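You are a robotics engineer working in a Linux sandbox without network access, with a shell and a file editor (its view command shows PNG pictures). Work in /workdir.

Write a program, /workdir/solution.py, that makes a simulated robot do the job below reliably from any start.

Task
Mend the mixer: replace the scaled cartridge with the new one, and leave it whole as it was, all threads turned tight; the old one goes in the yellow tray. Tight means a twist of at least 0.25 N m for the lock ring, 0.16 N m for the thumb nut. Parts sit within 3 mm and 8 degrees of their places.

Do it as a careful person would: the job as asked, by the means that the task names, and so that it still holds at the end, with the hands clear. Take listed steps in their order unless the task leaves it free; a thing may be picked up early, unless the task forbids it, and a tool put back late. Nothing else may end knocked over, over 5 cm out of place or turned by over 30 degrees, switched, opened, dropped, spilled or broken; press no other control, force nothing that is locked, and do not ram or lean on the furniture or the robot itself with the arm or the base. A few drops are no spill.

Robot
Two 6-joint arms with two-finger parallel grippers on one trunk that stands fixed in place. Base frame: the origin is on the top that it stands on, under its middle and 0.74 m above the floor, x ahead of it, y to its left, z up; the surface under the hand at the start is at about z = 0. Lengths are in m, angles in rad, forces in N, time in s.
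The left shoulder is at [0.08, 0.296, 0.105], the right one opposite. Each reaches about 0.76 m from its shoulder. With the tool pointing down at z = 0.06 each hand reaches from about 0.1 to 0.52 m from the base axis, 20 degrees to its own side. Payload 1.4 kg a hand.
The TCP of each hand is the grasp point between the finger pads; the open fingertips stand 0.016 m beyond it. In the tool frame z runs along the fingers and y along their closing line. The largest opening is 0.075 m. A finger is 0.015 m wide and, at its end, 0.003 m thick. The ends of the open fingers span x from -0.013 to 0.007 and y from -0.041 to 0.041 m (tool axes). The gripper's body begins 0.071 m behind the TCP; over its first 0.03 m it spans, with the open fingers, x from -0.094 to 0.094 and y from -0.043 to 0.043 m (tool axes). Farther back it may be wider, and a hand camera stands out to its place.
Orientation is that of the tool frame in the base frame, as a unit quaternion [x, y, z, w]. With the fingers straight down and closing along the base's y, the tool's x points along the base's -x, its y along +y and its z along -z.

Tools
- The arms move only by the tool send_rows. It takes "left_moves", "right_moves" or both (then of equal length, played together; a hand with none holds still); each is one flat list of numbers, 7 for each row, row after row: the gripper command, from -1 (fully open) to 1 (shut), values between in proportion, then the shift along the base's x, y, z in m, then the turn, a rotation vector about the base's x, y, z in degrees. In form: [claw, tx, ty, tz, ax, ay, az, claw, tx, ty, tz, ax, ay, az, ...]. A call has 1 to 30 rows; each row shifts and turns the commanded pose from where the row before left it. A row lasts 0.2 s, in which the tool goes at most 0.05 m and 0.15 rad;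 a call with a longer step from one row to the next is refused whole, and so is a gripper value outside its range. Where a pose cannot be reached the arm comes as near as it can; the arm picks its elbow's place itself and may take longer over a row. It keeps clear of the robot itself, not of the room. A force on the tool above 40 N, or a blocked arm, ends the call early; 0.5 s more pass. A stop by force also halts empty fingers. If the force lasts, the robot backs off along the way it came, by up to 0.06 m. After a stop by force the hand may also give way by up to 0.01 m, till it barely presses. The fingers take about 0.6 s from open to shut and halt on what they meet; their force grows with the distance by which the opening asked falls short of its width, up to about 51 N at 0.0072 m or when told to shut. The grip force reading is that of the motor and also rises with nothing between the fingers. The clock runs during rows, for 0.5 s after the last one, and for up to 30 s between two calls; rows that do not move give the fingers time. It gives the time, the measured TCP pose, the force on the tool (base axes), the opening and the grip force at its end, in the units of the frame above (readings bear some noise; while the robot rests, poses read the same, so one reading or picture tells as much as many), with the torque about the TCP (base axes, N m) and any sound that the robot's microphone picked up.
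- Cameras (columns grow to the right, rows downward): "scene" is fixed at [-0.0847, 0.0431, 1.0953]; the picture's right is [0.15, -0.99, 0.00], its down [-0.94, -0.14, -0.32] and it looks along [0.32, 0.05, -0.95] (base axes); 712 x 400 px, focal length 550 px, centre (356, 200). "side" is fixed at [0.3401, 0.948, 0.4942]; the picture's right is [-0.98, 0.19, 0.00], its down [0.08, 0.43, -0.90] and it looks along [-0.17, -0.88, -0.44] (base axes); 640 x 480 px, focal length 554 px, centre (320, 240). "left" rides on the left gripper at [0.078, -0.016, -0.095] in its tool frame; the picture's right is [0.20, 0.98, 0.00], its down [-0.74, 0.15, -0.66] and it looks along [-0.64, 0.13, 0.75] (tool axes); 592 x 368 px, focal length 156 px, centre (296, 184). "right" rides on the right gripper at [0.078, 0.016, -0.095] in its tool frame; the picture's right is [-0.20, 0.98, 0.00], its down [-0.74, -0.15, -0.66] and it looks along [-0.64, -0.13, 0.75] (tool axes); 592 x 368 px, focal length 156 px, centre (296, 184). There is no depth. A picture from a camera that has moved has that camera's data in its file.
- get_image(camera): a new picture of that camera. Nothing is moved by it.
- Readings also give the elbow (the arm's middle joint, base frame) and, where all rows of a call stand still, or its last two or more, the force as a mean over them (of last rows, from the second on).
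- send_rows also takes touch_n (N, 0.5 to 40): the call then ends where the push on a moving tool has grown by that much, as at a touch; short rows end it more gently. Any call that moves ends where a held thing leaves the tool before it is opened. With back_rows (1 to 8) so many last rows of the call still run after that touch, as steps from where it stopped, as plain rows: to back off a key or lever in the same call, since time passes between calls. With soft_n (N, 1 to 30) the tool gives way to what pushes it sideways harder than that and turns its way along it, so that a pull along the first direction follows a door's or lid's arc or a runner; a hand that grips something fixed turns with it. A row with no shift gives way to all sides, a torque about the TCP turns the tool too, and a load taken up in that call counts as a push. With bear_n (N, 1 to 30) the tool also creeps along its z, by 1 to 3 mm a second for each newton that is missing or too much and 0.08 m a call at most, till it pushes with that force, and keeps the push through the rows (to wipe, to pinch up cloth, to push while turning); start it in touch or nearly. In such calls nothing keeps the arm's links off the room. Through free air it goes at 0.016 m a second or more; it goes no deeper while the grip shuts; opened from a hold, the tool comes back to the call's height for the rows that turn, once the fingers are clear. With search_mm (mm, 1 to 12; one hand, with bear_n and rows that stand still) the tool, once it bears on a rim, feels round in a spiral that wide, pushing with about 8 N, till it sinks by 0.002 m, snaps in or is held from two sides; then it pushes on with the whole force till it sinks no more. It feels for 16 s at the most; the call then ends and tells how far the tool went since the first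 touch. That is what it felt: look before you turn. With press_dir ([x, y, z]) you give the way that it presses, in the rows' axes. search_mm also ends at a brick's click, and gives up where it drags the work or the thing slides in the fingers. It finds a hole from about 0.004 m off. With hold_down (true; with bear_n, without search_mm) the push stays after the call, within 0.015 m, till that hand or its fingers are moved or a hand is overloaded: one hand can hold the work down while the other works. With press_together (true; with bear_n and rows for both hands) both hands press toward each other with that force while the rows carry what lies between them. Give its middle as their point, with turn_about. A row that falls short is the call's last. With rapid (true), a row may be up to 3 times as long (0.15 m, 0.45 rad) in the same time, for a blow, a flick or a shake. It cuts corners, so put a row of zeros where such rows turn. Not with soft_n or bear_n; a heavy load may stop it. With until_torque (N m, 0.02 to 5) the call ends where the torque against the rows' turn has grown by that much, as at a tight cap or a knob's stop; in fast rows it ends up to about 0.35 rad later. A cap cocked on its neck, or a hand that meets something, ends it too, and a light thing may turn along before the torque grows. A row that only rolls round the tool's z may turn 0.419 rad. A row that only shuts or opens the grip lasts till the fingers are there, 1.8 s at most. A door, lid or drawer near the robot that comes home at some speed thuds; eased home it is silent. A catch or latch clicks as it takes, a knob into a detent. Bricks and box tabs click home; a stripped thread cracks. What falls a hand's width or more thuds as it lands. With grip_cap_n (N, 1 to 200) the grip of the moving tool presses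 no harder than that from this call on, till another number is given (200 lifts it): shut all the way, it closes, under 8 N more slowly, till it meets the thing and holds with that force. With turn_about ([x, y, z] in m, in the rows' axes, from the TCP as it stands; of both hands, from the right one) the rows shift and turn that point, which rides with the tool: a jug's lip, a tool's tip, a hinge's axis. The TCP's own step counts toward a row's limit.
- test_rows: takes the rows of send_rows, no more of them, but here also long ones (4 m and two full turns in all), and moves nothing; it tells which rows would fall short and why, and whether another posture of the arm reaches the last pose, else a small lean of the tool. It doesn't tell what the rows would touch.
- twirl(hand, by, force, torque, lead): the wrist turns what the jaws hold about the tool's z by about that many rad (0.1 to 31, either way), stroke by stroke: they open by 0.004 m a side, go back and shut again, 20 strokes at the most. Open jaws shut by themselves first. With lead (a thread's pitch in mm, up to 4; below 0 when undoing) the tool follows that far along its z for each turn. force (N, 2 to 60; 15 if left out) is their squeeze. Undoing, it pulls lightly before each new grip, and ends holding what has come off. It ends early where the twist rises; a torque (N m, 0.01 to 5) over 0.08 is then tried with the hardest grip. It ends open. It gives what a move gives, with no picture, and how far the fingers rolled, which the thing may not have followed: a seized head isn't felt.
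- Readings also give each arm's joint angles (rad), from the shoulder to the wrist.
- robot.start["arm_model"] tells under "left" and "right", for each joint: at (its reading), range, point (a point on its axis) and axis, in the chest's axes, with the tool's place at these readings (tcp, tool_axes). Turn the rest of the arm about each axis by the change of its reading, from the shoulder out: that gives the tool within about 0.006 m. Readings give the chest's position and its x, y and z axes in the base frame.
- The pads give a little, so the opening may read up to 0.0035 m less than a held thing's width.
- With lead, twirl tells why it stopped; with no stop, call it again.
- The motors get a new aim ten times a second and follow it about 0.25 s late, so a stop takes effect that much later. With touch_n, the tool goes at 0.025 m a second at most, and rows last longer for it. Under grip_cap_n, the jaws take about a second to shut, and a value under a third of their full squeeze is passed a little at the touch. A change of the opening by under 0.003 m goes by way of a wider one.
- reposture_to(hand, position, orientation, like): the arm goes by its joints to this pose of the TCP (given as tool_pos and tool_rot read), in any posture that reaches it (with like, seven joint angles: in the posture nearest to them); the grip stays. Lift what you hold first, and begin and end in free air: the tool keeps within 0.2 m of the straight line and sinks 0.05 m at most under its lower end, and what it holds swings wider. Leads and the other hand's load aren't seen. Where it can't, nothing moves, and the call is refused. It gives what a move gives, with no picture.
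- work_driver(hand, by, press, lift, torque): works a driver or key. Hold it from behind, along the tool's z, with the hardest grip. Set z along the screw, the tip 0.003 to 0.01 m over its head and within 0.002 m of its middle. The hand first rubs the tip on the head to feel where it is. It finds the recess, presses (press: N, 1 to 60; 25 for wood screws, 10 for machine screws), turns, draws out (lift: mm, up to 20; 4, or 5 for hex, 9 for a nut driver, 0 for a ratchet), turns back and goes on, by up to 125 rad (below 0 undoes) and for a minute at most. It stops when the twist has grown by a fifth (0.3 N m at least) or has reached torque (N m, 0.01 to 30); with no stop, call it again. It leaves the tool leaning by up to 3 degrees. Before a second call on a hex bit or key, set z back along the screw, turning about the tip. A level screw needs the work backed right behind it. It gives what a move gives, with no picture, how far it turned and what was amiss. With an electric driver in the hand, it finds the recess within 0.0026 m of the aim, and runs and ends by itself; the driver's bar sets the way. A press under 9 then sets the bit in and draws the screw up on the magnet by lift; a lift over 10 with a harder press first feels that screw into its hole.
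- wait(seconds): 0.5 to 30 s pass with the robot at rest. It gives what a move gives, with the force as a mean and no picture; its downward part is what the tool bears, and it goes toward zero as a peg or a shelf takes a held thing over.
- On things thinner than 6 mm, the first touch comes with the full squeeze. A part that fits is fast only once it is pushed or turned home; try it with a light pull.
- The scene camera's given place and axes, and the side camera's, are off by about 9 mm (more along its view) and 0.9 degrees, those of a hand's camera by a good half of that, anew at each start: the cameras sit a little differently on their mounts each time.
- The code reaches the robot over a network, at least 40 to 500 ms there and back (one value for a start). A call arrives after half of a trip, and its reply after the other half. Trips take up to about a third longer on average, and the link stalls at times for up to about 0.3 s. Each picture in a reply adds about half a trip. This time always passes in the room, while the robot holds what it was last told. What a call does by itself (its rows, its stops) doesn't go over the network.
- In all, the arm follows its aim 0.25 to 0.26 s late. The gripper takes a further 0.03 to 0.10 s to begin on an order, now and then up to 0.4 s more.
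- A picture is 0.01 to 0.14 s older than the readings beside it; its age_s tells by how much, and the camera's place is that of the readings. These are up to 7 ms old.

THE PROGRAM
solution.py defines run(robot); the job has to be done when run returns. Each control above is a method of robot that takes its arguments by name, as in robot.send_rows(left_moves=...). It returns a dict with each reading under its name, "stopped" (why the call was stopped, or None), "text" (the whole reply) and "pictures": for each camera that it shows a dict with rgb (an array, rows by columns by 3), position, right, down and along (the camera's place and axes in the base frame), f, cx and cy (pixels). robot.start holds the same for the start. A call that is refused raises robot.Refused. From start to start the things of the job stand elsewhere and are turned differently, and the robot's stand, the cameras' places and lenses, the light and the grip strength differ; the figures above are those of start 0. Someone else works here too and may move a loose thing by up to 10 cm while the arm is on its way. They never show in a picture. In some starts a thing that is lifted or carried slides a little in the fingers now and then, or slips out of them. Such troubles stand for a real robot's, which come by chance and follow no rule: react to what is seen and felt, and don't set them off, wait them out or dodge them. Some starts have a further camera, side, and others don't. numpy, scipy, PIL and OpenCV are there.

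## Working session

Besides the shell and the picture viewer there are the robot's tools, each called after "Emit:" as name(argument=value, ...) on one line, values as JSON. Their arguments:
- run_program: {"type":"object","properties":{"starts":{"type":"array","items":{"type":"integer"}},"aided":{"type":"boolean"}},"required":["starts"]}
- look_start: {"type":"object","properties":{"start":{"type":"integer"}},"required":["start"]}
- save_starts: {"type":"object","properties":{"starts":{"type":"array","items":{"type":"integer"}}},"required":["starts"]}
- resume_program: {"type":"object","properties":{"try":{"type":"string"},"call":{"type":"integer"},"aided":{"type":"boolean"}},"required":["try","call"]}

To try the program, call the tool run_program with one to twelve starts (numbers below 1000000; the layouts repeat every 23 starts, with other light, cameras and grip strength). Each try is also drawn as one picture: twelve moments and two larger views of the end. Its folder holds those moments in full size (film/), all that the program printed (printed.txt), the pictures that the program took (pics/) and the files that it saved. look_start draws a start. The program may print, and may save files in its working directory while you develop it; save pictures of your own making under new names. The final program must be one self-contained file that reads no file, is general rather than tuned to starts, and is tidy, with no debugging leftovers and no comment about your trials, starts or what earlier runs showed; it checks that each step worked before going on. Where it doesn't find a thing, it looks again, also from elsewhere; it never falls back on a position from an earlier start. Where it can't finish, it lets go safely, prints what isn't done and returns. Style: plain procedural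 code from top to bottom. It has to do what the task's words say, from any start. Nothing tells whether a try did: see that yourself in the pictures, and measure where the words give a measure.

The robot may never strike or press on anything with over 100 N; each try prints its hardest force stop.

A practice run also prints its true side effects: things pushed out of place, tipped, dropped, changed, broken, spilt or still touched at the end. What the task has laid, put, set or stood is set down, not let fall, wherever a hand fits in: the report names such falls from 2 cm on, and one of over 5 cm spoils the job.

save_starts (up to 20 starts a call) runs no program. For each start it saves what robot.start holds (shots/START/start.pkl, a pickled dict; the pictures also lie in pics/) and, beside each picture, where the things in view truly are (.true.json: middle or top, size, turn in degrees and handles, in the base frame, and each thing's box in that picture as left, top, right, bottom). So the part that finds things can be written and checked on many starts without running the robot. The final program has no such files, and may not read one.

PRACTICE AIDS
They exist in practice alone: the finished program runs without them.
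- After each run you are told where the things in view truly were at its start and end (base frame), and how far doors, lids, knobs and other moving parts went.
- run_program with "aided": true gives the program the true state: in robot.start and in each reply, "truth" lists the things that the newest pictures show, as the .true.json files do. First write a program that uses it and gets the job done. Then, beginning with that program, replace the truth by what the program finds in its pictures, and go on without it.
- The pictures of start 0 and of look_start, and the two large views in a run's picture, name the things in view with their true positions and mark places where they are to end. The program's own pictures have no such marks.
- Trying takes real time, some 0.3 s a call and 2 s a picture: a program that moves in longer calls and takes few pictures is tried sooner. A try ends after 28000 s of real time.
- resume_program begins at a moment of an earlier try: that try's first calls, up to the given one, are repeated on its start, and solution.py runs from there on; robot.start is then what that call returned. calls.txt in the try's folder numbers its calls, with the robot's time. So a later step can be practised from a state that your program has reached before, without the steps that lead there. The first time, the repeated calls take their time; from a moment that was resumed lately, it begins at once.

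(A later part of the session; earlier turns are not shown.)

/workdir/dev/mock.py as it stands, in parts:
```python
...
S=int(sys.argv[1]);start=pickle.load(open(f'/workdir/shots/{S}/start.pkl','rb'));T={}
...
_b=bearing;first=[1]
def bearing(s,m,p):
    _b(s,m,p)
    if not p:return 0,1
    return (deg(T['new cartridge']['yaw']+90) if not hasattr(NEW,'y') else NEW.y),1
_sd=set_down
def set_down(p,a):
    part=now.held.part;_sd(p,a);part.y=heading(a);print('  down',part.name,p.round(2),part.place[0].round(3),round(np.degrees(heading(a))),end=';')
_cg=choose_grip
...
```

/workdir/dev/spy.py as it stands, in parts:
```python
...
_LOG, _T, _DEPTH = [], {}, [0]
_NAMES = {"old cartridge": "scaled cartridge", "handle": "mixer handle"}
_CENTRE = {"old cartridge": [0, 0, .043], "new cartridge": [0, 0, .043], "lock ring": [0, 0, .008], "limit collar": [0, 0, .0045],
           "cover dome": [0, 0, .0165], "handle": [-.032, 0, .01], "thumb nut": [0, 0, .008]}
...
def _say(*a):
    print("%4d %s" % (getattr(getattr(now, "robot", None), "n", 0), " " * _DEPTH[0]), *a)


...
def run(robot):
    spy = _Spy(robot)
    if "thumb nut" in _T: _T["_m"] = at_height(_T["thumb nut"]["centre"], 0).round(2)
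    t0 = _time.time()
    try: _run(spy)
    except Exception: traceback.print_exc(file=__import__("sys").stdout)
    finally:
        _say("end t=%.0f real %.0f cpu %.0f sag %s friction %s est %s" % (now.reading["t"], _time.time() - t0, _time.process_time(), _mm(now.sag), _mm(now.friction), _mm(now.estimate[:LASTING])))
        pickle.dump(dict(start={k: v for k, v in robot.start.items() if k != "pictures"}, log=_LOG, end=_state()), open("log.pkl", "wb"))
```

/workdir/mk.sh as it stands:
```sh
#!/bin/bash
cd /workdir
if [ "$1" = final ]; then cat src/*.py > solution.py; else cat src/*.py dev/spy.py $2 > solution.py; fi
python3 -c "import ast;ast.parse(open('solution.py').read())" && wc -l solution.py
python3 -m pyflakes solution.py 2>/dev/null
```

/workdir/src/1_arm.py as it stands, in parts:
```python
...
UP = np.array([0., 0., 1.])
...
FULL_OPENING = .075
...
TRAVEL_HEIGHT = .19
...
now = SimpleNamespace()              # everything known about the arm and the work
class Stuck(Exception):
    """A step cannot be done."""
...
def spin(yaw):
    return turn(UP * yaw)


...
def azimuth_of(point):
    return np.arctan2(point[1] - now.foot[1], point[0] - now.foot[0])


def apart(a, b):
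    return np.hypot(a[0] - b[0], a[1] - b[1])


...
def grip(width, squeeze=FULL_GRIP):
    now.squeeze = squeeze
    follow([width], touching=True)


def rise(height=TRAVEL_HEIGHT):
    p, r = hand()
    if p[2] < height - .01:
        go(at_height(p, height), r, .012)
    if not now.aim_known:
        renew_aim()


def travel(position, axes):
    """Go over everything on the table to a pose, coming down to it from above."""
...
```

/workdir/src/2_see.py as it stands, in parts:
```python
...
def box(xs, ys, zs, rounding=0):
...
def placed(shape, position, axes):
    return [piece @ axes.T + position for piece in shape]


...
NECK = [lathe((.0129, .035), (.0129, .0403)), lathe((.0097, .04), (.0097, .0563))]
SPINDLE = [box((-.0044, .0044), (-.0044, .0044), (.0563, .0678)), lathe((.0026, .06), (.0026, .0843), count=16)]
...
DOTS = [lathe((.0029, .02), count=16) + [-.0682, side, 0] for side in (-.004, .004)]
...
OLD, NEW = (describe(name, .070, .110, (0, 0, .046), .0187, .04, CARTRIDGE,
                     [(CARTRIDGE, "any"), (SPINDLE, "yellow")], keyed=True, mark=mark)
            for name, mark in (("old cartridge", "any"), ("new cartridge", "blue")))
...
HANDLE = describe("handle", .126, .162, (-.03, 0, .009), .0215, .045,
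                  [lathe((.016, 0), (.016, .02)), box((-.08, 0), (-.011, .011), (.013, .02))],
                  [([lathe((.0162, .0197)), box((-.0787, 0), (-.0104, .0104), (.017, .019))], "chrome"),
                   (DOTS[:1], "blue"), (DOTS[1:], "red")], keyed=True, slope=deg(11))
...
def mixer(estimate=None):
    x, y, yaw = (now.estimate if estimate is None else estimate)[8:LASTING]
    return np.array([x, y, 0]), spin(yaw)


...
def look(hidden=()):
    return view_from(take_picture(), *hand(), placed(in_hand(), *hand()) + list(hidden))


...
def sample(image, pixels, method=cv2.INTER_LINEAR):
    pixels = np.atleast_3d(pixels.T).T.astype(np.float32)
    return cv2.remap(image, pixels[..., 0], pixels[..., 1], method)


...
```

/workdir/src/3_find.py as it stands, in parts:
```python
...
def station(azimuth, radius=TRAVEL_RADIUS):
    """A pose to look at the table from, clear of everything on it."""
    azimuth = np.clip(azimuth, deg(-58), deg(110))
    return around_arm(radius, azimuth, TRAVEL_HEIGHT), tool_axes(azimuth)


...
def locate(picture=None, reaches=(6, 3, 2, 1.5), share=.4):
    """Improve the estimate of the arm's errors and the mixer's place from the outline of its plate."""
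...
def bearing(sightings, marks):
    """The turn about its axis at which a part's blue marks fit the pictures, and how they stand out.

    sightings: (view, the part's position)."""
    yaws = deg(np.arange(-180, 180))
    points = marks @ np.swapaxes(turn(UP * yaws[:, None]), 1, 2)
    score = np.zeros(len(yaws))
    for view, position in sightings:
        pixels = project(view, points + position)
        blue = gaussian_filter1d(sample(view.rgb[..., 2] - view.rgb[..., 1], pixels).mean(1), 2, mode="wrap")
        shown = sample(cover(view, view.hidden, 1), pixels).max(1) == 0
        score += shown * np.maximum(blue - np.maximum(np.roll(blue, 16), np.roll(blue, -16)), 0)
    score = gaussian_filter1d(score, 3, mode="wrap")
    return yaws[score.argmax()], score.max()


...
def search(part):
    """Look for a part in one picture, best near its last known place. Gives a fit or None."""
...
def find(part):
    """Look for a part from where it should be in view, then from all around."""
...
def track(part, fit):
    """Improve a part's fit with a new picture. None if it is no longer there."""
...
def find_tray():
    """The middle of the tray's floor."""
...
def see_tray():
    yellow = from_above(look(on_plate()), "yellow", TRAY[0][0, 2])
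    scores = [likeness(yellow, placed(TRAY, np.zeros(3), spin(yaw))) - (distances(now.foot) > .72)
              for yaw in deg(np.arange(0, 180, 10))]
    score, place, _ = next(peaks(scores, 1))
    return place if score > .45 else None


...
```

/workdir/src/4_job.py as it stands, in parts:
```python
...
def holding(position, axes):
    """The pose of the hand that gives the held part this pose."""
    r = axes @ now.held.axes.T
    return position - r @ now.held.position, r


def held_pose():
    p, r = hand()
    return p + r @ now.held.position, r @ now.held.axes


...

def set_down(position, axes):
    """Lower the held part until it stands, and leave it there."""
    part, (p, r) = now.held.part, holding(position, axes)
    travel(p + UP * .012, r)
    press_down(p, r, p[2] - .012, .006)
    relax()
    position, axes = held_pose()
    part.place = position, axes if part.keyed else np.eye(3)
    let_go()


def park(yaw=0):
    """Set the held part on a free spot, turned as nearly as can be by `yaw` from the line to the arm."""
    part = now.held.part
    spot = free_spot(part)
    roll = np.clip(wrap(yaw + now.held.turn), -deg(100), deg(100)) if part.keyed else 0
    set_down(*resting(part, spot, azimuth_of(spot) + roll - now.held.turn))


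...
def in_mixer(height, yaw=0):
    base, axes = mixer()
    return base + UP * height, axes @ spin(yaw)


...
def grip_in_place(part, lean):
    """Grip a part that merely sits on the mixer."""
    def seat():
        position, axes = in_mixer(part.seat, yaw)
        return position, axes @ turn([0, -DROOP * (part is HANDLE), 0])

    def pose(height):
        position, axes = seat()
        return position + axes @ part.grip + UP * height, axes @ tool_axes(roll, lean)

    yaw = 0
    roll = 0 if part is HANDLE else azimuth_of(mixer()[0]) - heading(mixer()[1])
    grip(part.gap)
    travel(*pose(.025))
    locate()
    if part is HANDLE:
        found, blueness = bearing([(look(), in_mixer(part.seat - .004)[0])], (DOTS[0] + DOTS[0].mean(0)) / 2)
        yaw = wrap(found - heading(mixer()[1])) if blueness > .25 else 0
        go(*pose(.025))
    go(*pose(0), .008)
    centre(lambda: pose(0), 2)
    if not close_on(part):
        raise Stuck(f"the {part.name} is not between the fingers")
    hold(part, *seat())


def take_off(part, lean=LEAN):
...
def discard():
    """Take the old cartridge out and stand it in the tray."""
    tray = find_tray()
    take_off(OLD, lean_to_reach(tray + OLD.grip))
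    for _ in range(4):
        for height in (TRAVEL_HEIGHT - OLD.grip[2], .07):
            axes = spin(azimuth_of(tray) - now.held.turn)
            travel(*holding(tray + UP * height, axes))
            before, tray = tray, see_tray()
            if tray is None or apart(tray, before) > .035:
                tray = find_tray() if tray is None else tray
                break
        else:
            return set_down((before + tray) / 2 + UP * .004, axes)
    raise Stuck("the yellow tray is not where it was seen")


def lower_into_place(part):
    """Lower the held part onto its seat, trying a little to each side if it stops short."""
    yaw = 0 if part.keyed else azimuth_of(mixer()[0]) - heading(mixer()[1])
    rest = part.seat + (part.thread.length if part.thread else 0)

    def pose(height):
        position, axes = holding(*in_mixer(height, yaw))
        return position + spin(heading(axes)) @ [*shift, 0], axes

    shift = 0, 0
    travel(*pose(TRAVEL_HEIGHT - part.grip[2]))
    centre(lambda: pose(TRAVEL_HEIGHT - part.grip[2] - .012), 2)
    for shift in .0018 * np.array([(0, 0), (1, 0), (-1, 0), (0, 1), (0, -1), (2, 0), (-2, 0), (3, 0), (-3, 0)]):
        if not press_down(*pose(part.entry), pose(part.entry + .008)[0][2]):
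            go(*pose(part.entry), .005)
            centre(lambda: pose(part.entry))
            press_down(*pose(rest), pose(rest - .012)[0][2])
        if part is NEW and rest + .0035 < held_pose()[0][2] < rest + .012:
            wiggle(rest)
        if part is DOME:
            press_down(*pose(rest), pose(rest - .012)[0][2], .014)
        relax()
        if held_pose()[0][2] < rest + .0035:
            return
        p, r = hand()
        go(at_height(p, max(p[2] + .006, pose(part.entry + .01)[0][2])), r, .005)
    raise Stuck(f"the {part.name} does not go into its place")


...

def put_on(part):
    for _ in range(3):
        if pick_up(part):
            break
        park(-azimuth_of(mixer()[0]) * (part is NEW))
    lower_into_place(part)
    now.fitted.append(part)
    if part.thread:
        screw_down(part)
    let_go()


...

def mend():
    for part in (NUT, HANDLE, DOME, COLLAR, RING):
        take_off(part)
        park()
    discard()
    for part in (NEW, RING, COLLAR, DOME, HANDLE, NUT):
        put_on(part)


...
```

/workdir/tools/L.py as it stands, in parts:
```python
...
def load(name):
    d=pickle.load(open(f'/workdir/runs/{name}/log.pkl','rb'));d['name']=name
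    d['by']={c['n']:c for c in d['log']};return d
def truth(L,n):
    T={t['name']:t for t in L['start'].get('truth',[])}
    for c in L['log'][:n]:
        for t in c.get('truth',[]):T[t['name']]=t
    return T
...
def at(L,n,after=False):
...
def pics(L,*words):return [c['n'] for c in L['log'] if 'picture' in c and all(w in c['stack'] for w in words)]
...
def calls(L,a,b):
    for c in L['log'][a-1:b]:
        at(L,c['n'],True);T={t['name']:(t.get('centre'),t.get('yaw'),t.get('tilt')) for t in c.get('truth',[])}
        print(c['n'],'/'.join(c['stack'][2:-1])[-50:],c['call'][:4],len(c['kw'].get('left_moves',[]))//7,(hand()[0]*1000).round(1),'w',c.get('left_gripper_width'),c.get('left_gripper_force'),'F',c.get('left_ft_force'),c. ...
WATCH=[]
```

View /workdir/v/a.png

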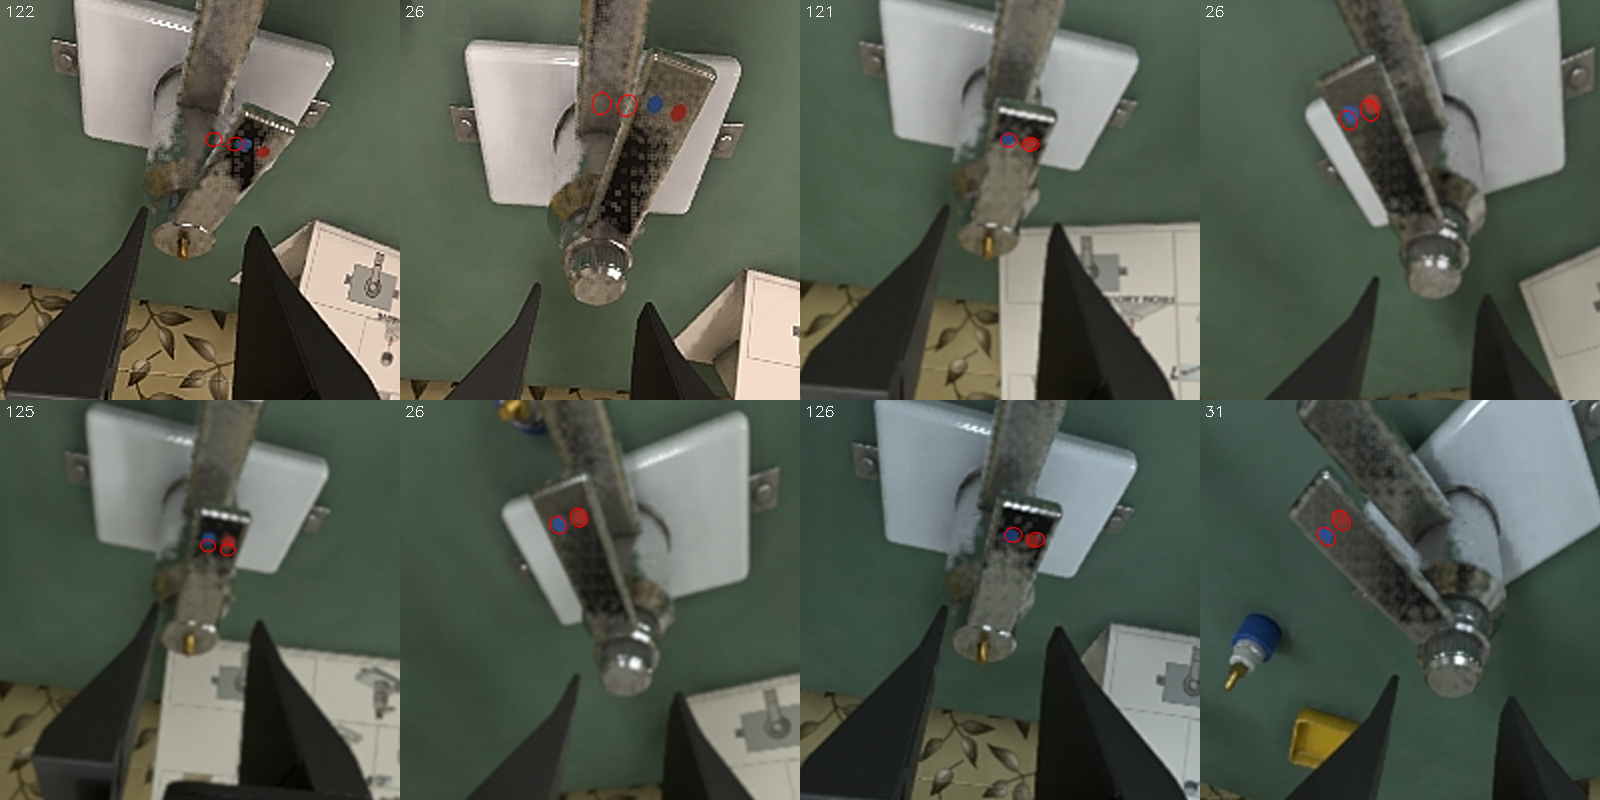

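```bash
cd /workdir && python3 - <<'E'
def sub(f,a,b,n=1):
    s=open(f).read();assert a in s,(f,a);open(f,'w').write(s.replace(a,b) if n==0 else s.replace(a,b,n))
sub('src/3_find.py','''        blue = gaussian_filter1d(sample(view.rgb[..., 2] - view.rgb[..., 1], pixels).mean(1), 2, mode="wrap")
''','''        blue = np.maximum(sample(view.rgb, pixels) @ [0, -1.3, 1], 0).mean(1)
''')
F='src/4_job.py'
sub(F,"if blueness > .25 else 0","if blueness > .08 else 0")
sub(F,'''    for _ in range(4):
        for height in (TRAVEL_HEIGHT - OLD.grip[2], .07):
            axes = spin(azimuth_of(tray) - now.held.turn)
            travel(*holding(tray + UP * height, axes))
            before, tray = tray, see_tray()
            if tray is None or apart(tray, before) > .035:
                tray = find_tray() if tray is None else tray
                break
        else:
            return set_down((before + tray) / 2 + UP * .004, axes)
''','''    lay_in_tray(tray)


def lay_in_tray(tray):
    for _ in range(4):
        axes = spin(azimuth_of(tray) - now.held.turn)
        travel(*holding(tray + UP * .04, axes))
        before, tray = tray, see_tray()
        if tray is None:
            tray = find_tray()
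        elif apart(tray, before) < .03:
            return set_down((before + tray) / 2 + UP * .004, axes, go)
''')
sub(F,"def set_down(position, axes):","def set_down(position, axes, move=travel):")
sub(F,"    travel(p + UP * .012, r)","    move(p + UP * .012, r)")
sub(F,"if held_pose()[0][2] < rest + .0035:","if held_pose()[0][2] < rest + .0048:")
sub(F,"rest + .0035 < held_pose()[0][2] < rest + .012","rest + .003 < held_pose()[0][2] < rest + .014")
sub(F,'''        take_off(part)
        park()
''','''        try:
            take_off(part)
            park()
        except Dropped:
            recover(part)
''')
sub(F,'''        put_on(part)

''','''        for _ in range(3):
            try:
                put_on(part)
                break
            except Dropped:
                recover(part)

''')
sub(F,'''def mend():''','''def recover(part):
    grip(FULL_OPENING)
    rise()
    if apart(part.place[0], mixer()[0]) < .05:
        locate()
        travel(*station(azimuth_of(mixer()[0]), .2))
        locate()
        raise Stuck("dropped on the mixer")
    find(part)


def mend():''')
F='dev/spy.py'
sub(F,'"old cartridge": [0, 0, .043], "new cartridge": [0, 0, .043]','"old cartridge": [-.00135, 0, .043], "new cartridge": [-.00135, 0, .043]')
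sub(F,'''    print("%4d %s" % (getattr(getattr(now, "robot", None), "n", 0), " " * _DEPTH[0]), *a)''',
'''    with open("trace.txt", "a") as f:
        print("%4d %s" % (getattr(getattr(now, "robot", None), "n", 0), " " * _DEPTH[0]), *a, file=f)
    if a[0] in ("recover", "REFUSED"): print(now.robot.n, *a)''')
sub(F,'''    except Exception: traceback.print_exc(file=__import__("sys").stdout)''','''    except Exception: print(traceback.format_exc()[-700:])''')
E
python3 /tmp/a.py >/dev/null; cat > /tmp/a.py <<'E'
exec(open('/workdir/tools/L.py').read())
for s in (2,6,17,21):
    L=load('024_start%d'%s)
    for n in pics(L,'grip_in_place'):
        if L['by'][n]['stack'][-2]=='look':
            at(L,n);b=bearing([(look(), in_mixer(HANDLE.seat - .004)[0])], (DOTS[0] + DOTS[0].mean(0)) / 2);print('  dot',np.degrees(b[0]),b[1],truth(L,n)['mixer handle']['yaw']+90)
L=load('024_start6');at(L,259);fit=search(NEW);S=[]
for n in (261,263,265):
    at(L,n);fit=track(NEW,fit);fit.view.hidden+=placed(NECK+SPINDLE,*NEW.place);S.append((fit.view,fit.x[:3].copy()))
    b=bearing(S[-1:],box((-.0194, -.0184), (-.0008, .0008), (.035, .035)));print('  ',np.degrees(b[0]),b[1])
b=bearing(S,box((-.0194, -.0184), (-.0008, .0008), (.035, .035)));print(np.degrees(b[0]),b[1])
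E
python3 /tmp/a.py; sed -i 's/^def bearing(s,m,p):/def bearing(s,m):/; s/^    _b(s,m,p)/    _b(s,m);p=len(m)==8/; s/^def set_down(p,a):/def set_down(p,a,*m):/; s/_sd(p,a);/_sd(p,a,*m);/' dev/mock.py; python3 dev/mock.py 21 | sed 's/  down [^;]*;//g' | tail -4; ./mk.sh dev
```

```text
  dot -11.0 0.14273337351545765 -10.0
  dot 0.0 0.1058859047484989 0.0
  dot 1.0 0.30635251325431717 0.0
  dot 0.0 0.07435701494434577 0.0
   -25.0 0.1868770187992454
   -19.0 0.08924787425035846
   -11.0 0.1088702972517705
-23.0 0.24258486241963562
 grip [-60.  13.]; grip [-90.  13.];The mixer is mended.
21 calls 447 pics 125 t 1050
1359 solution.py
```

```bash
cd /workdir && sed -i 's/if blueness > .08 else 0/if blueness > .04 else 0/' src/4_job.py && ./mk.sh dev
```

```text
1359 solution.py
```

Emit:
run_program(starts=[0,1,3,4,5,7,8,9,10,11,12,13], aided=true)

```text
start 0: the program ran to its end; ended at 1124 s after 669 calls; force stops 0; side effects: mt finial is still touched; picture: runs/025_start0/film.png
truly, at the start (base frame, m): new cartridge middle [0.136, 0.072, 0.043], turned 43.0 degrees; mixer handle middle [0.208, 0.2, 0.136], turned -90.0 degrees; cover dome middle [0.24, 0.2, 0.109], turned -90.0 degrees; thumb nut middle [0.24, 0.2, 0.154], turned -90.0 degrees; yellow tray top [0.35, 0.03, 0.004], turned -160.0 degrees; leaflet middle [0.476, 0.382, 0.133], turned -74.0 degrees; scrap tray middle [0.35, 0.03, 0.013], turned -160.0 degrees
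truly, at the end (base frame, m): new cartridge middle [0.238, 0.2, 0.113], turned -89.0 degrees; mixer handle middle [0.208, 0.199, 0.134], turned -89.0 degrees; cover dome middle [0.24, 0.2, 0.109], turned -92.0 degrees; thumb nut middle [0.233, 0.201, 0.18], turned -56.0 degrees; scaled cartridge middle [0.352, 0.03, 0.047], turned -103.0 degrees; yellow tray top [0.351, 0.03, 0.004], turned -160.0 degrees; scrap tray middle [0.351, 0.03, 0.013], turned -160.0 degrees; leaflet middle [0.476, 0.382, 0.133], turned -74.0 degrees
Not done: the thumb nut does not go into its place

start 1: the program ran to its end; ended at 1301 s after 679 calls; force stops 0; side effects: none; picture: runs/025_start1/film.png
truly, at the start (base frame, m): new cartridge middle [0.16, 0.007, 0.043], turned -179.0 degrees; mixer handle middle [0.308, 0.15, 0.136], turned -90.0 degrees; cover dome middle [0.34, 0.15, 0.109], turned -90.0 degrees; thumb nut middle [0.34, 0.15, 0.154], turned -90.0 degrees; yellow tray top [0.227, -0.153, 0.004], turned -1.0 degrees; scrap tray middle [0.227, -0.153, 0.013], turned -1.0 degrees; leaflet middle [0.63, 0.463, 0.133], turned -89.0 degrees
truly, at the end (base frame, m): mixer handle middle [0.309, 0.15, 0.136], turned -92.0 degrees; cover dome middle [0.34, 0.15, 0.109], turned -94.0 degrees; thumb nut middle [0.34, 0.15, 0.154], turned -73.0 degrees; scaled cartridge middle [0.23, -0.153, 0.047], turned -131.0 degrees; yellow tray top [0.227, -0.153, 0.004], turned -1.0 degrees; scrap tray middle [0.227, -0.153, 0.013], turned -1.0 degrees
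The mixer is mended.

start 3: the program ran to its end; ended at 1382 s after 753 calls; force stops 0; side effects: none; picture: runs/025_start3/film.png
truly, at the start (base frame, m): new cartridge middle [0.159, 0.041, 0.043], turned 97.0 degrees; mixer handle middle [0.258, 0.15, 0.136], turned -90.0 degrees; cover dome middle [0.29, 0.15, 0.109], turned -90.0 degrees; thumb nut middle [0.29, 0.15, 0.154], turned -90.0 degrees; yellow tray top [0.172, -0.124, 0.004], turned -125.0 degrees; leaflet middle [0.463, 0.473, 0.133], turned -89.0 degrees; scrap tray middle [0.172, -0.124, 0.013], turned -125.0 degrees
truly, at the end (base frame, m): new cartridge middle [0.288, 0.15, 0.113], turned -92.0 degrees; mixer handle middle [0.258, 0.151, 0.136], turned -93.0 degrees; cover dome middle [0.29, 0.15, 0.109], turned -92.0 degrees; thumb nut middle [0.29, 0.15, 0.154], turned -130.0 degrees; scaled cartridge middle [0.171, -0.13, 0.047], turned -132.0 degrees; yellow tray top [0.172, -0.124, 0.004], turned -125.0 degrees; leaflet middle [0.463, 0.473, 0.133], turned -89.0 degrees; scrap tray middle [0.172, -0.124, 0.013], turned -125.0 degrees
The mixer is mended.

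start 4: the program ran to its end; ended at 221 s after 109 calls; force stops 0; side effects: none; picture: runs/025_start4/film.png
truly, at the start (base frame, m): new cartridge middle [0.268, 0.161, 0.043], turned 77.0 degrees; mixer handle middle [0.309, 0.256, 0.136], turned -103.0 degrees; cover dome middle [0.34, 0.25, 0.109], turned -90.0 degrees; thumb nut middle [0.34, 0.25, 0.154], turned -93.0 degrees; yellow tray top [0.274, 0.046, 0.004], turned -85.0 degrees; scrap tray middle [0.274, 0.046, 0.013], turned -85.0 degrees; leaflet middle [0.643, 0.561, 0.133], turned -96.0 degrees
truly, at the end (base frame, m): new cartridge middle [0.268, 0.161, 0.043], turned 77.0 degrees; mixer handle middle [0.309, 0.255, 0.136], turned -99.0 degrees; cover dome middle [0.34, 0.25, 0.109], turned -90.0 degrees; thumb nut middle [0.34, 0.25, 0.158], turned -3.0 degrees; yellow tray top [0.274, 0.046, 0.004], turned -85.0 degrees; scrap tray middle [0.274, 0.046, 0.013], turned -85.0 degrees
104 recover thumb nut t=215
Not done: dropped on the mixer

start 5: the program ran to its end; ended at 274 s after 131 calls; force stops 0; side effects: none; picture: runs/025_start5/film.png
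truly, at the start (base frame, m): new cartridge middle [0.153, 0.063, 0.043], turned 59.0 degrees; mixer handle middle [0.258, 0.15, 0.136], turned -90.0 degrees; cover dome middle [0.29, 0.15, 0.109], turned -90.0 degrees; thumb nut middle [0.29, 0.15, 0.154], turned -90.0 degrees; yellow tray top [0.283, -0.192, 0.004], turned -70.0 degrees; leaflet middle [0.577, 0.334, 0.133], turned -78.0 degrees; scrap tray middle [0.283, -0.192, 0.013], turned -70.0 degrees
truly, at the end (base frame, m): new cartridge middle [0.153, 0.063, 0.043], turned 59.0 degrees; mixer handle middle [0.258, 0.149, 0.134], turned -89.0 degrees; cover dome middle [0.29, 0.15, 0.109], turned -90.0 degrees; thumb nut middle [0.257, 0.54, 0.008], turned 42.0 degrees; scaled cartridge middle [0.288, 0.15, 0.113], turned -90.0 degrees; yellow tray top [0.283, -0.192, 0.004], turned -70.0 degrees; scrap tray middle [0.283, -0.192, 0.013], turned -70.0 degrees; leaflet middle [0.577, 0.334, 0.133], turned -78.0 degrees
126 recover handle t=267
Not done: dropped on the mixer

start 7: the program ran to its end; ended at 1212 s after 582 calls; force stops 0; side effects: none; picture: runs/025_start7/film.png
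truly, at the start (base frame, m): new cartridge middle [0.191, 0.152, 0.043], turned -133.0 degrees; mixer handle middle [0.258, 0.2, 0.136], turned -90.0 degrees; cover dome middle [0.29, 0.2, 0.109], turned -90.0 degrees; thumb nut middle [0.29, 0.2, 0.154], turned -90.0 degrees; yellow tray top [0.194, -0.118, 0.004], turned -104.0 degrees; leaflet middle [0.57, 0.496, 0.133], turned -104.0 degrees; scrap tray middle [0.194, -0.118, 0.013], turned -104.0 degrees
truly, at the end (base frame, m): new cartridge middle [0.288, 0.2, 0.113], turned -94.0 degrees; mixer handle middle [0.258, 0.202, 0.134], turned -94.0 degrees; cover dome middle [0.29, 0.2, 0.109], turned -91.0 degrees; thumb nut middle [0.07, 0.34, 0.008], turned -70.0 degrees; scaled cartridge middle [0.198, -0.117, 0.047], turned -139.0 degrees; yellow tray top [0.194, -0.118, 0.004], turned -104.0 degrees; scrap tray middle [0.194, -0.118, 0.013], turned -104.0 degrees; leaflet middle [0.57, 0.496, 0.133], turned -104.0 degrees
332 recover lock ring t=718
Not done: the thumb nut is not between the fingers

start 8: the program ran to its end; ended at 1459 s after 651 calls; force stops 0; side effects: none; picture: runs/025_start8/film.png
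truly, at the start (base frame, m): new cartridge middle [0.303, -0.066, 0.043], turned 37.0 degrees; mixer handle middle [0.308, 0.2, 0.136], turned -90.0 degrees; cover dome middle [0.34, 0.2, 0.109], turned -90.0 degrees; thumb nut middle [0.34, 0.2, 0.154], turned -90.0 degrees; yellow tray top [0.226, 0.095, 0.004], turned 6.0 degrees; scrap tray middle [0.226, 0.095, 0.013], turned 6.0 degrees; leaflet middle [0.559, 0.448, 0.133], turned -92.0 degrees
truly, at the end (base frame, m): new cartridge middle [0.339, 0.2, 0.113], turned -90.0 degrees; mixer handle middle [0.309, 0.2, 0.136], turned -91.0 degrees; cover dome middle [0.34, 0.2, 0.109], turned -87.0 degrees; thumb nut middle [0.34, 0.2, 0.154], turned -75.0 degrees; scaled cartridge middle [0.229, 0.095, 0.047], turned -121.0 degrees; yellow tray top [0.226, 0.095, 0.004], turned 6.0 degrees; leaflet middle [0.559, 0.448, 0.133], turned -92.0 degrees
The mixer is mended.

start 9: the program ran to its end; ended at 572 s after 302 calls; force stops 0; side effects: none; picture: runs/025_start9/film.png
truly, at the start (base frame, m): new cartridge middle [0.15, 0.11, 0.043], turned 139.0 degrees; mixer handle middle [0.308, 0.15, 0.136], turned -90.0 degrees; cover dome middle [0.34, 0.15, 0.109], turned -90.0 degrees; thumb nut middle [0.34, 0.15, 0.154], turned -90.0 degrees; yellow tray top [0.263, -0.071, 0.004], turned -100.0 degrees; leaflet middle [0.506, 0.518, 0.133], turned -88.0 degrees; scrap tray middle [0.263, -0.071, 0.013], turned -100.0 degrees
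truly, at the end (base frame, m): new cartridge middle [0.15, 0.11, 0.043], turned 139.0 degrees; limit collar middle [0.32, 0.558, 0.005], turned -16.0 degrees; mixer handle middle [0.182, 0.611, 0.007], turned -22.0 degrees; lock ring middle [0.12, 0.662, 0.008], turned -29.0 degrees; cover dome middle [0.051, 0.587, 0.017], turned 31.0 degrees; thumb nut middle [0.227, 0.555, 0.008], turned 26.0 degrees; scaled cartridge middle [0.264, -0.073, 0.047], turned -123.0 degrees; yellow tray top [0.263, -0.071, 0.004], turned -100.0 degrees; scrap tray middle [0.263, -0.071, 0.013], turned -100.0 degrees
Not done: the new cartridge is not to be seen

start 10: the program ran to its end; ended at 1272 s after 682 calls; force stops 0; side effects: mt lever is still touched; picture: runs/025_start10/film.png
truly, at the start (base frame, m): new cartridge middle [0.154, 0.024, 0.043], turned -135.0 degrees; mixer handle middle [0.258, 0.2, 0.136], turned -90.0 degrees; cover dome middle [0.29, 0.2, 0.109], turned -90.0 degrees; thumb nut middle [0.29, 0.2, 0.154], turned -90.0 degrees; yellow tray top [0.307, -0.107, 0.004], turned -69.0 degrees; leaflet middle [0.604, 0.383, 0.133], turned -88.0 degrees; scrap tray middle [0.307, -0.107, 0.013], turned -69.0 degrees
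truly, at the end (base frame, m): new cartridge middle [0.289, 0.2, 0.113], turned -92.0 degrees; mixer handle middle [0.25, 0.199, 0.191], turned 90.0 degrees; cover dome middle [0.29, 0.2, 0.109], turned -91.0 degrees; thumb nut middle [0.231, 0.548, 0.008], turned 19.0 degrees; scaled cartridge middle [0.309, -0.102, 0.047], turned -125.0 degrees; yellow tray top [0.307, -0.107, 0.004], turned -69.0 degrees; scrap tray middle [0.307, -0.107, 0.013], turned -69.0 degrees; leaflet middle [0.604, 0.383, 0.133], turned -88.0 degrees
373 recover lock ring t=734
566 recover handle t=1106
Not done: the handle does not go into its place

start 11: the program ran to its end; ended at 554 s after 294 calls; force stops 0; side effects: none; picture: runs/025_start11/film.png
truly, at the start (base frame, m): new cartridge middle [0.271, 0.016, 0.043], turned -73.0 degrees; mixer handle middle [0.308, 0.15, 0.136], turned -90.0 degrees; cover dome middle [0.34, 0.15, 0.109], turned -90.0 degrees; thumb nut middle [0.34, 0.15, 0.154], turned -90.0 degrees; yellow tray top [0.224, -0.082, 0.004], turned 175.0 degrees; scrap tray middle [0.224, -0.082, 0.013], turned 175.0 degrees; leaflet middle [0.488, 0.545, 0.133], turned -104.0 degrees
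truly, at the end (base frame, m): new cartridge middle [0.338, 0.15, 0.113], turned -90.0 degrees; limit collar middle [0.218, 0.63, 0.005], turned 6.0 degrees; mixer handle middle [0.01, 0.579, 0.007], turned 12.0 degrees; lock ring middle [0.075, 0.658, 0.008], turned -19.0 degrees; cover dome middle [0.131, 0.574, 0.017], turned 18.0 degrees; thumb nut middle [0.249, 0.545, 0.008], turned 27.0 degrees; scaled cartridge middle [0.226, -0.083, 0.047], turned -130.0 degrees; yellow tray top [0.224, -0.082, 0.004], turned 175.0 degrees; leaflet middle [0.488, 0.545, 0.133], turned -104.0 degrees; scrap tray middle [0.224, -0.082, 0.013], turned 175.0 degrees
Not done: the lock ring is out of reach

start 12: the program ran to its end; ended at 923 s after 507 calls; force stops 0; side effects: mt limit is still touched; picture: runs/025_start12/film.png
truly, at the start (base frame, m): new cartridge middle [0.245, -0.127, 0.043], turned 129.0 degrees; mixer handle middle [0.308, 0.15, 0.136], turned -90.0 degrees; cover dome middle [0.34, 0.15, 0.109], turned -90.0 degrees; thumb nut middle [0.34, 0.15, 0.154], turned -90.0 degrees; yellow tray top [0.387, -0.093, 0.004], turned -106.0 degrees; leaflet middle [0.57, 0.364, 0.133], turned -94.0 degrees; scrap tray middle [0.387, -0.093, 0.013], turned -106.0 degrees
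truly, at the end (base frame, m): new cartridge middle [0.338, 0.15, 0.113], turned -91.0 degrees; limit collar middle [0.346, 0.145, 0.385], turned -93.0 degrees; mixer handle middle [0.185, 0.586, 0.007], turned -23.0 degrees; lock ring middle [0.34, 0.15, 0.101], turned -146.0 degrees; cover dome middle [0.041, 0.579, 0.017], turned 34.0 degrees; thumb nut middle [0.238, 0.546, 0.008], turned 29.0 degrees; scaled cartridge middle [0.391, -0.095, 0.047], turned -111.0 degrees; yellow tray top [0.387, -0.093, 0.004], turned -106.0 degrees; leaflet middle [0.57, 0.364, 0.133], turned -94.0 degrees
Not done: the limit collar does not go into its place

start 13: the program ran to its end; ended at 1386 s after 678 calls; force stops 0; side effects: none; picture: runs/025_start13/film.png
truly, at the start (base frame, m): new cartridge middle [0.224, 0.08, 0.043], turned -60.0 degrees; mixer handle middle [0.308, 0.15, 0.136], turned -90.0 degrees; cover dome middle [0.34, 0.15, 0.109], turned -90.0 degrees; thumb nut middle [0.34, 0.15, 0.154], turned -90.0 degrees; yellow tray top [0.233, -0.097, 0.004], turned -88.0 degrees; scrap tray middle [0.233, -0.097, 0.013], turned -88.0 degrees; leaflet middle [0.495, 0.545, 0.133], turned -92.0 degrees
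truly, at the end (base frame, m): new cartridge middle [0.339, 0.15, 0.113], turned -90.0 degrees; mixer handle middle [0.309, 0.149, 0.136], turned -90.0 degrees; cover dome middle [0.34, 0.15, 0.109], turned -95.0 degrees; thumb nut middle [0.34, 0.15, 0.154], turned -69.0 degrees; scaled cartridge middle [0.235, -0.101, 0.047], turned -129.0 degrees; yellow tray top [0.233, -0.097, 0.004], turned -88.0 degrees; leaflet middle [0.495, 0.545, 0.133], turned -92.0 degrees; scrap tray middle [0.233, -0.097, 0.013], turned -88.0 degrees
The mixer is mended.
```

```bash
cd /workdir
cat > /tmp/a.py <<'E'
exec(open('/workdir/tools/L.py').read())
for s,n,w in ((4,104,'thumb nut'),(5,126,'mixer handle'),(7,332,'lock ring'),(10,373,'lock ring'),(10,566,'mixer handle')):
    L=load('025_start%d'%s);WATCH[:]=[w];print(s);calls(L,n-4,n+3)
E
python3 /tmp/a.py | cut -c1-260
```

```text
4
100 mend/take_off/unscrew/regrip/centre/locate get_ 0 [338.9 252.5 156.7] w None None F None None  [] ([0.34, 0.25, 0.158], -112.0, 0)
101 mend/take_off/unscrew/regrip/centre/go/follow send 2 [339.1 252.8 156.5] w 0.0448 0.0 F [0.9, 0.4, 2.2] [-0.03, 0.02, 0.0]  [] ([0.34, 0.25, 0.158], -112.0, 0)
102 mend/take_off/unscrew/regrip/close_on/grip/follow send 2 [339.7 253.  156.5] w 0.0235 54.2 F [2.7, 0.5, 5.5] [-0.09, 0.04, -0.04]  [] ([0.34, 0.25, 0.158], -112.0, 0)
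103 mend/take_off/unscrew/follow send 17 [340.3 251.8 156.9] w 0.0235 53.7 F [-5.7, 0.8, -4.0] [-0.09, -0.05, -0.06]  [] ([0.34, 0.25, 0.158], -3.0, 0)
104 mend/take_off/unscrew/comes_off/go/follow send 3 [340.7 253.  169.8] w 0.0 34.5 F [-6.1, -0.1, -5.2] [-0.09, -0.05, -0.01]  [] ([0.34, 0.25, 0.158], -3.0, 0)
105 mend/recover/grip/follow send 2 [340.1 252.9 169.4] w 0.0752 0.1 F [-0.5, -0.4, -0.9] [0.02, -0.01, 0.02]  [] ([0.34, 0.25, 0.158], -3.0, 0)
106 mend/recover/rise/go/follow send 3 [340.7 254.3 191.3] w 0.0752 0.1 F [-0.4, -1.1, -4.8] [-0.07, -0.07, -0.01]  [] ([0.34, 0.25, 0.158], -3.0, 0)
107 mend/recover/locate get_ 0 [340.8 254.4 191.3] w None None F None None  [] ([0.34, 0.25, 0.158], -3.0, 0)
5
122 mend/take_off/grip_in_place/go/follow send 2 [231.8 152.6 157.7] w 0.0448 0.0 F [3.9, -2.2, 3.8] [0.0, 0.15, 0.04]  [] ([0.258, 0.15, 0.136], -90.0, 0)
123 mend/take_off/grip_in_place/go/follow send 5 [231.7 152.9 133.6] w 0.0448 0.0 F [3.9, -2.7, 3.9] [0.04, 0.09, -0.05]  [] ([0.258, 0.15, 0.136], -90.0, 0)
124 mend/take_off/grip_in_place/centre/locate get_ 0 [231.  153.6 133.6] w None None F None None  [] ([0.258, 0.15, 0.136], -90.0, 0)
125 mend/take_off/grip_in_place/close_on/grip/follow send 2 [231.1 153.2 133.5] w 0.0215 59.2 F [3.1, -1.5, 3.7] [0.06, 0.07, -0.06]  [] ([0.258, 0.15, 0.136], -90.0, 0)
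126 mend/take_off/go/follow send 6 [230.4 154.2 152.9] w 0.0 44.5 F [-3.5, 3.7, -5.8] [-0.07, -0.03, -0.01]  [] ([0.258, 0.149, 0.134], -89.0, 4)
127 mend/recover/grip/follow send 2 [230.  154.4 153.6] w 0.0745 0.1 F [-1.5, 1.6, -3.4] [-0.05, 0.03, 0.03]  [] ([0.258, 0.149, 0.134], -89.0, 4)
128 mend/recover/rise/go/follow send 5 [229.8 153.6 189.4] w 0.0745 0.1 F [-3.2, 3.2, -6.4] [-0.03, -0.1, 0.08]  [] ([0.258, 0.149, 0.134], -89.0, 4)
129 mend/recover/locate get_ 0 [230.  153.9 189.8] w None None F None None  [] ([0.258, 0.149, 0.134], -89.0, 4)
7
328 mend/put_on/pick_up/track get_ 0 [210.5 682.4  26.3] w None None F None None  [] ([0.215, 0.684, 0.008], -46.0, 0)
329 mend/put_on/pick_up/go/follow send 4 [213.1 680.    5.5] w 0.0697 0.1 F [0.5, 1.3, 2.9] [-0.08, 0.04, 0.08]  [] ([0.215, 0.684, 0.008], -46.0, 0)
330 mend/put_on/pick_up/track get_ 0 [213.1 680.    5.5] w None None F None None  [] ([0.215, 0.684, 0.008], -46.0, 0)
331 mend/put_on/pick_up/close_on/grip/follow send 2 [213.3 680.5   5.2] w 0.0464 58.9 F [-0.1, 1.5, 4.2] [-0.07, 0.07, 0.09]  [] ([0.216, 0.683, 0.008], -46.0, 0)
332 mend/put_on/pick_up/rise/go/follow send 17 [212.  680.8  81.7] w 0.0 41.3 F [1.5, 3.2, 2.5] [-0.05, 0.03, 0.0] stopped in row 9 (left hand): the held thing left the tool; the commanded pose is now the measured one [] ([0.214, 0.681, 0.008], -47.0, 0)
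333 mend/recover/grip/follow send 2 [212.4 683.3  80.9] w 0.0746 0.2 F [1.0, -0.4, 0.4] [0.02, -0.06, 0.05]  [] ([0.214, 0.681, 0.008], -47.0, 0)
334 mend/recover/rise/go/follow send 11 [214.  687.7 184.9] w 0.0746 0.0 F [2.8, 7.7, 6.2] [-0.14, 0.03, -0.08]  [] ([0.214, 0.681, 0.008], -47.0, 0)
335 mend/recover/rise/renew_aim repo 0 [213.8 688.  184.4] w 0.0746 0.0 F [0.1, 1.3, 0.3] [-0.01, 0.01, 0.0]  [] ([0.214, 0.681, 0.008], -47.0, 0)
10
369 mend/put_on/pick_up/track get_ 0 [192.7 614.5  30.6] w None None F None None  [] ([0.192, 0.614, 0.008], -45.0, 0)
370 mend/put_on/pick_up/go/follow send 5 [192.7 613.7   6.9] w 0.0697 0.2 F [0.5, 1.2, 2.1] [-0.06, 0.09, 0.01]  [] ([0.192, 0.614, 0.008], -45.0, 0)
371 mend/put_on/pick_up/track get_ 0 [192.7 613.7   6.9] w None None F None None  [] ([0.192, 0.614, 0.008], -45.0, 0)
372 mend/put_on/pick_up/close_on/grip/follow send 2 [193.  614.1   6.8] w 0.0463 53.8 F [-0.2, 0.5, 4.1] [-0.1, -0.01, 0.05]  [] ([0.192, 0.615, 0.008], -45.0, 0)
373 mend/put_on/pick_up/rise/go/follow send 17 [193.6 619.  119.3] w 0.0002 41.6 F [1.5, 2.1, 3.1] [-0.07, 0.03, -0.03] stopped in row 12 (left hand): the held thing left the tool; the commanded pose is now the measured one [] ([0.205, 0.625, 0.008], -49.0, 0)
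374 mend/recover/grip/follow send 2 [194.5 620.6 117.1] w 0.0749 0.1 F [2.0, 3.9, 2.5] [-0.02, -0.01, -0.02]  [] ([0.205, 0.625, 0.008], -49.0, 0)
375 mend/recover/rise/go/follow send 8 [196.8 624.3 179.8] w 0.0749 0.1 F [-4.4, -6.0, -5.1] [0.04, -0.02, -0.07]  [] ([0.205, 0.625, 0.008], -49.0, 0)
376 mend/recover/rise/renew_aim repo 0 [196.4 624.1 180.3] w 0.0749 0.0 F [-0.5, -1.7, -1.1] [-0.02, -0.01, 0.0]  [] ([0.205, 0.625, 0.008], -49.0, 0)
10
562 mend/put_on/pick_up/track get_ 0 [ -9.  600.1  29.6] w None None F None None  [] ([-0.009, 0.602, 0.007], 12.0, 11)
563 mend/put_on/pick_up/go/follow send 5 [ -9.6 600.7   0.1] w 0.045 0.0 F [-1.3, -0.7, 3.6] [-0.04, -0.11, -0.1]  [] ([-0.009, 0.602, 0.007], 12.0, 11)
564 mend/put_on/pick_up/track get_ 0 [ -9.6 600.7   0.1] w None None F None None  [] ([-0.009, 0.602, 0.007], 12.0, 11)
565 mend/put_on/pick_up/close_on/grip/follow send 2 [ -9.8 601.7   0.2] w 0.0214 53.8 F [1.5, -0.9, 3.7] [-0.15, -0.05, -0.02]  [] ([-0.01, 0.602, 0.007], 12.0, 11)
566 mend/put_on/pick_up/rise/go/follow send 17 [-10.2 604.8 142.5] w 0.0002 42.1 F [-0.9, 2.4, 1.9] [-0.11, -0.06, -0.04] stopped in row 14 (left hand): the held thing left the tool; the commanded pose is now the measured one [] ([-0.038, 0.533, 0.01], 171.0, 
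567 mend/recover/grip/follow send 2 [-10.5 606.5 139. ] w 0.0747 0.0 F [-0.9, 3.4, 2.0] [-0.07, -0.02, -0.02]  [] ([-0.038, 0.533, 0.01], 171.0, 180)
568 mend/recover/rise/go/follow send 6 [-10.9 609.5 185. ] w 0.0747 0.0 F [0.6, -5.2, -5.3] [0.05, 0.04, -0.08]  [] ([-0.038, 0.533, 0.01], 171.0, 180)
569 mend/recover/rise/renew_aim repo 0 [-10.9 608.8 184.8] w 0.0747 0.1 F [0.1, -2.1, -1.2] [0.03, -0.02, -0.05]  [] ([-0.038, 0.533, 0.01], 171.0, 180)
```

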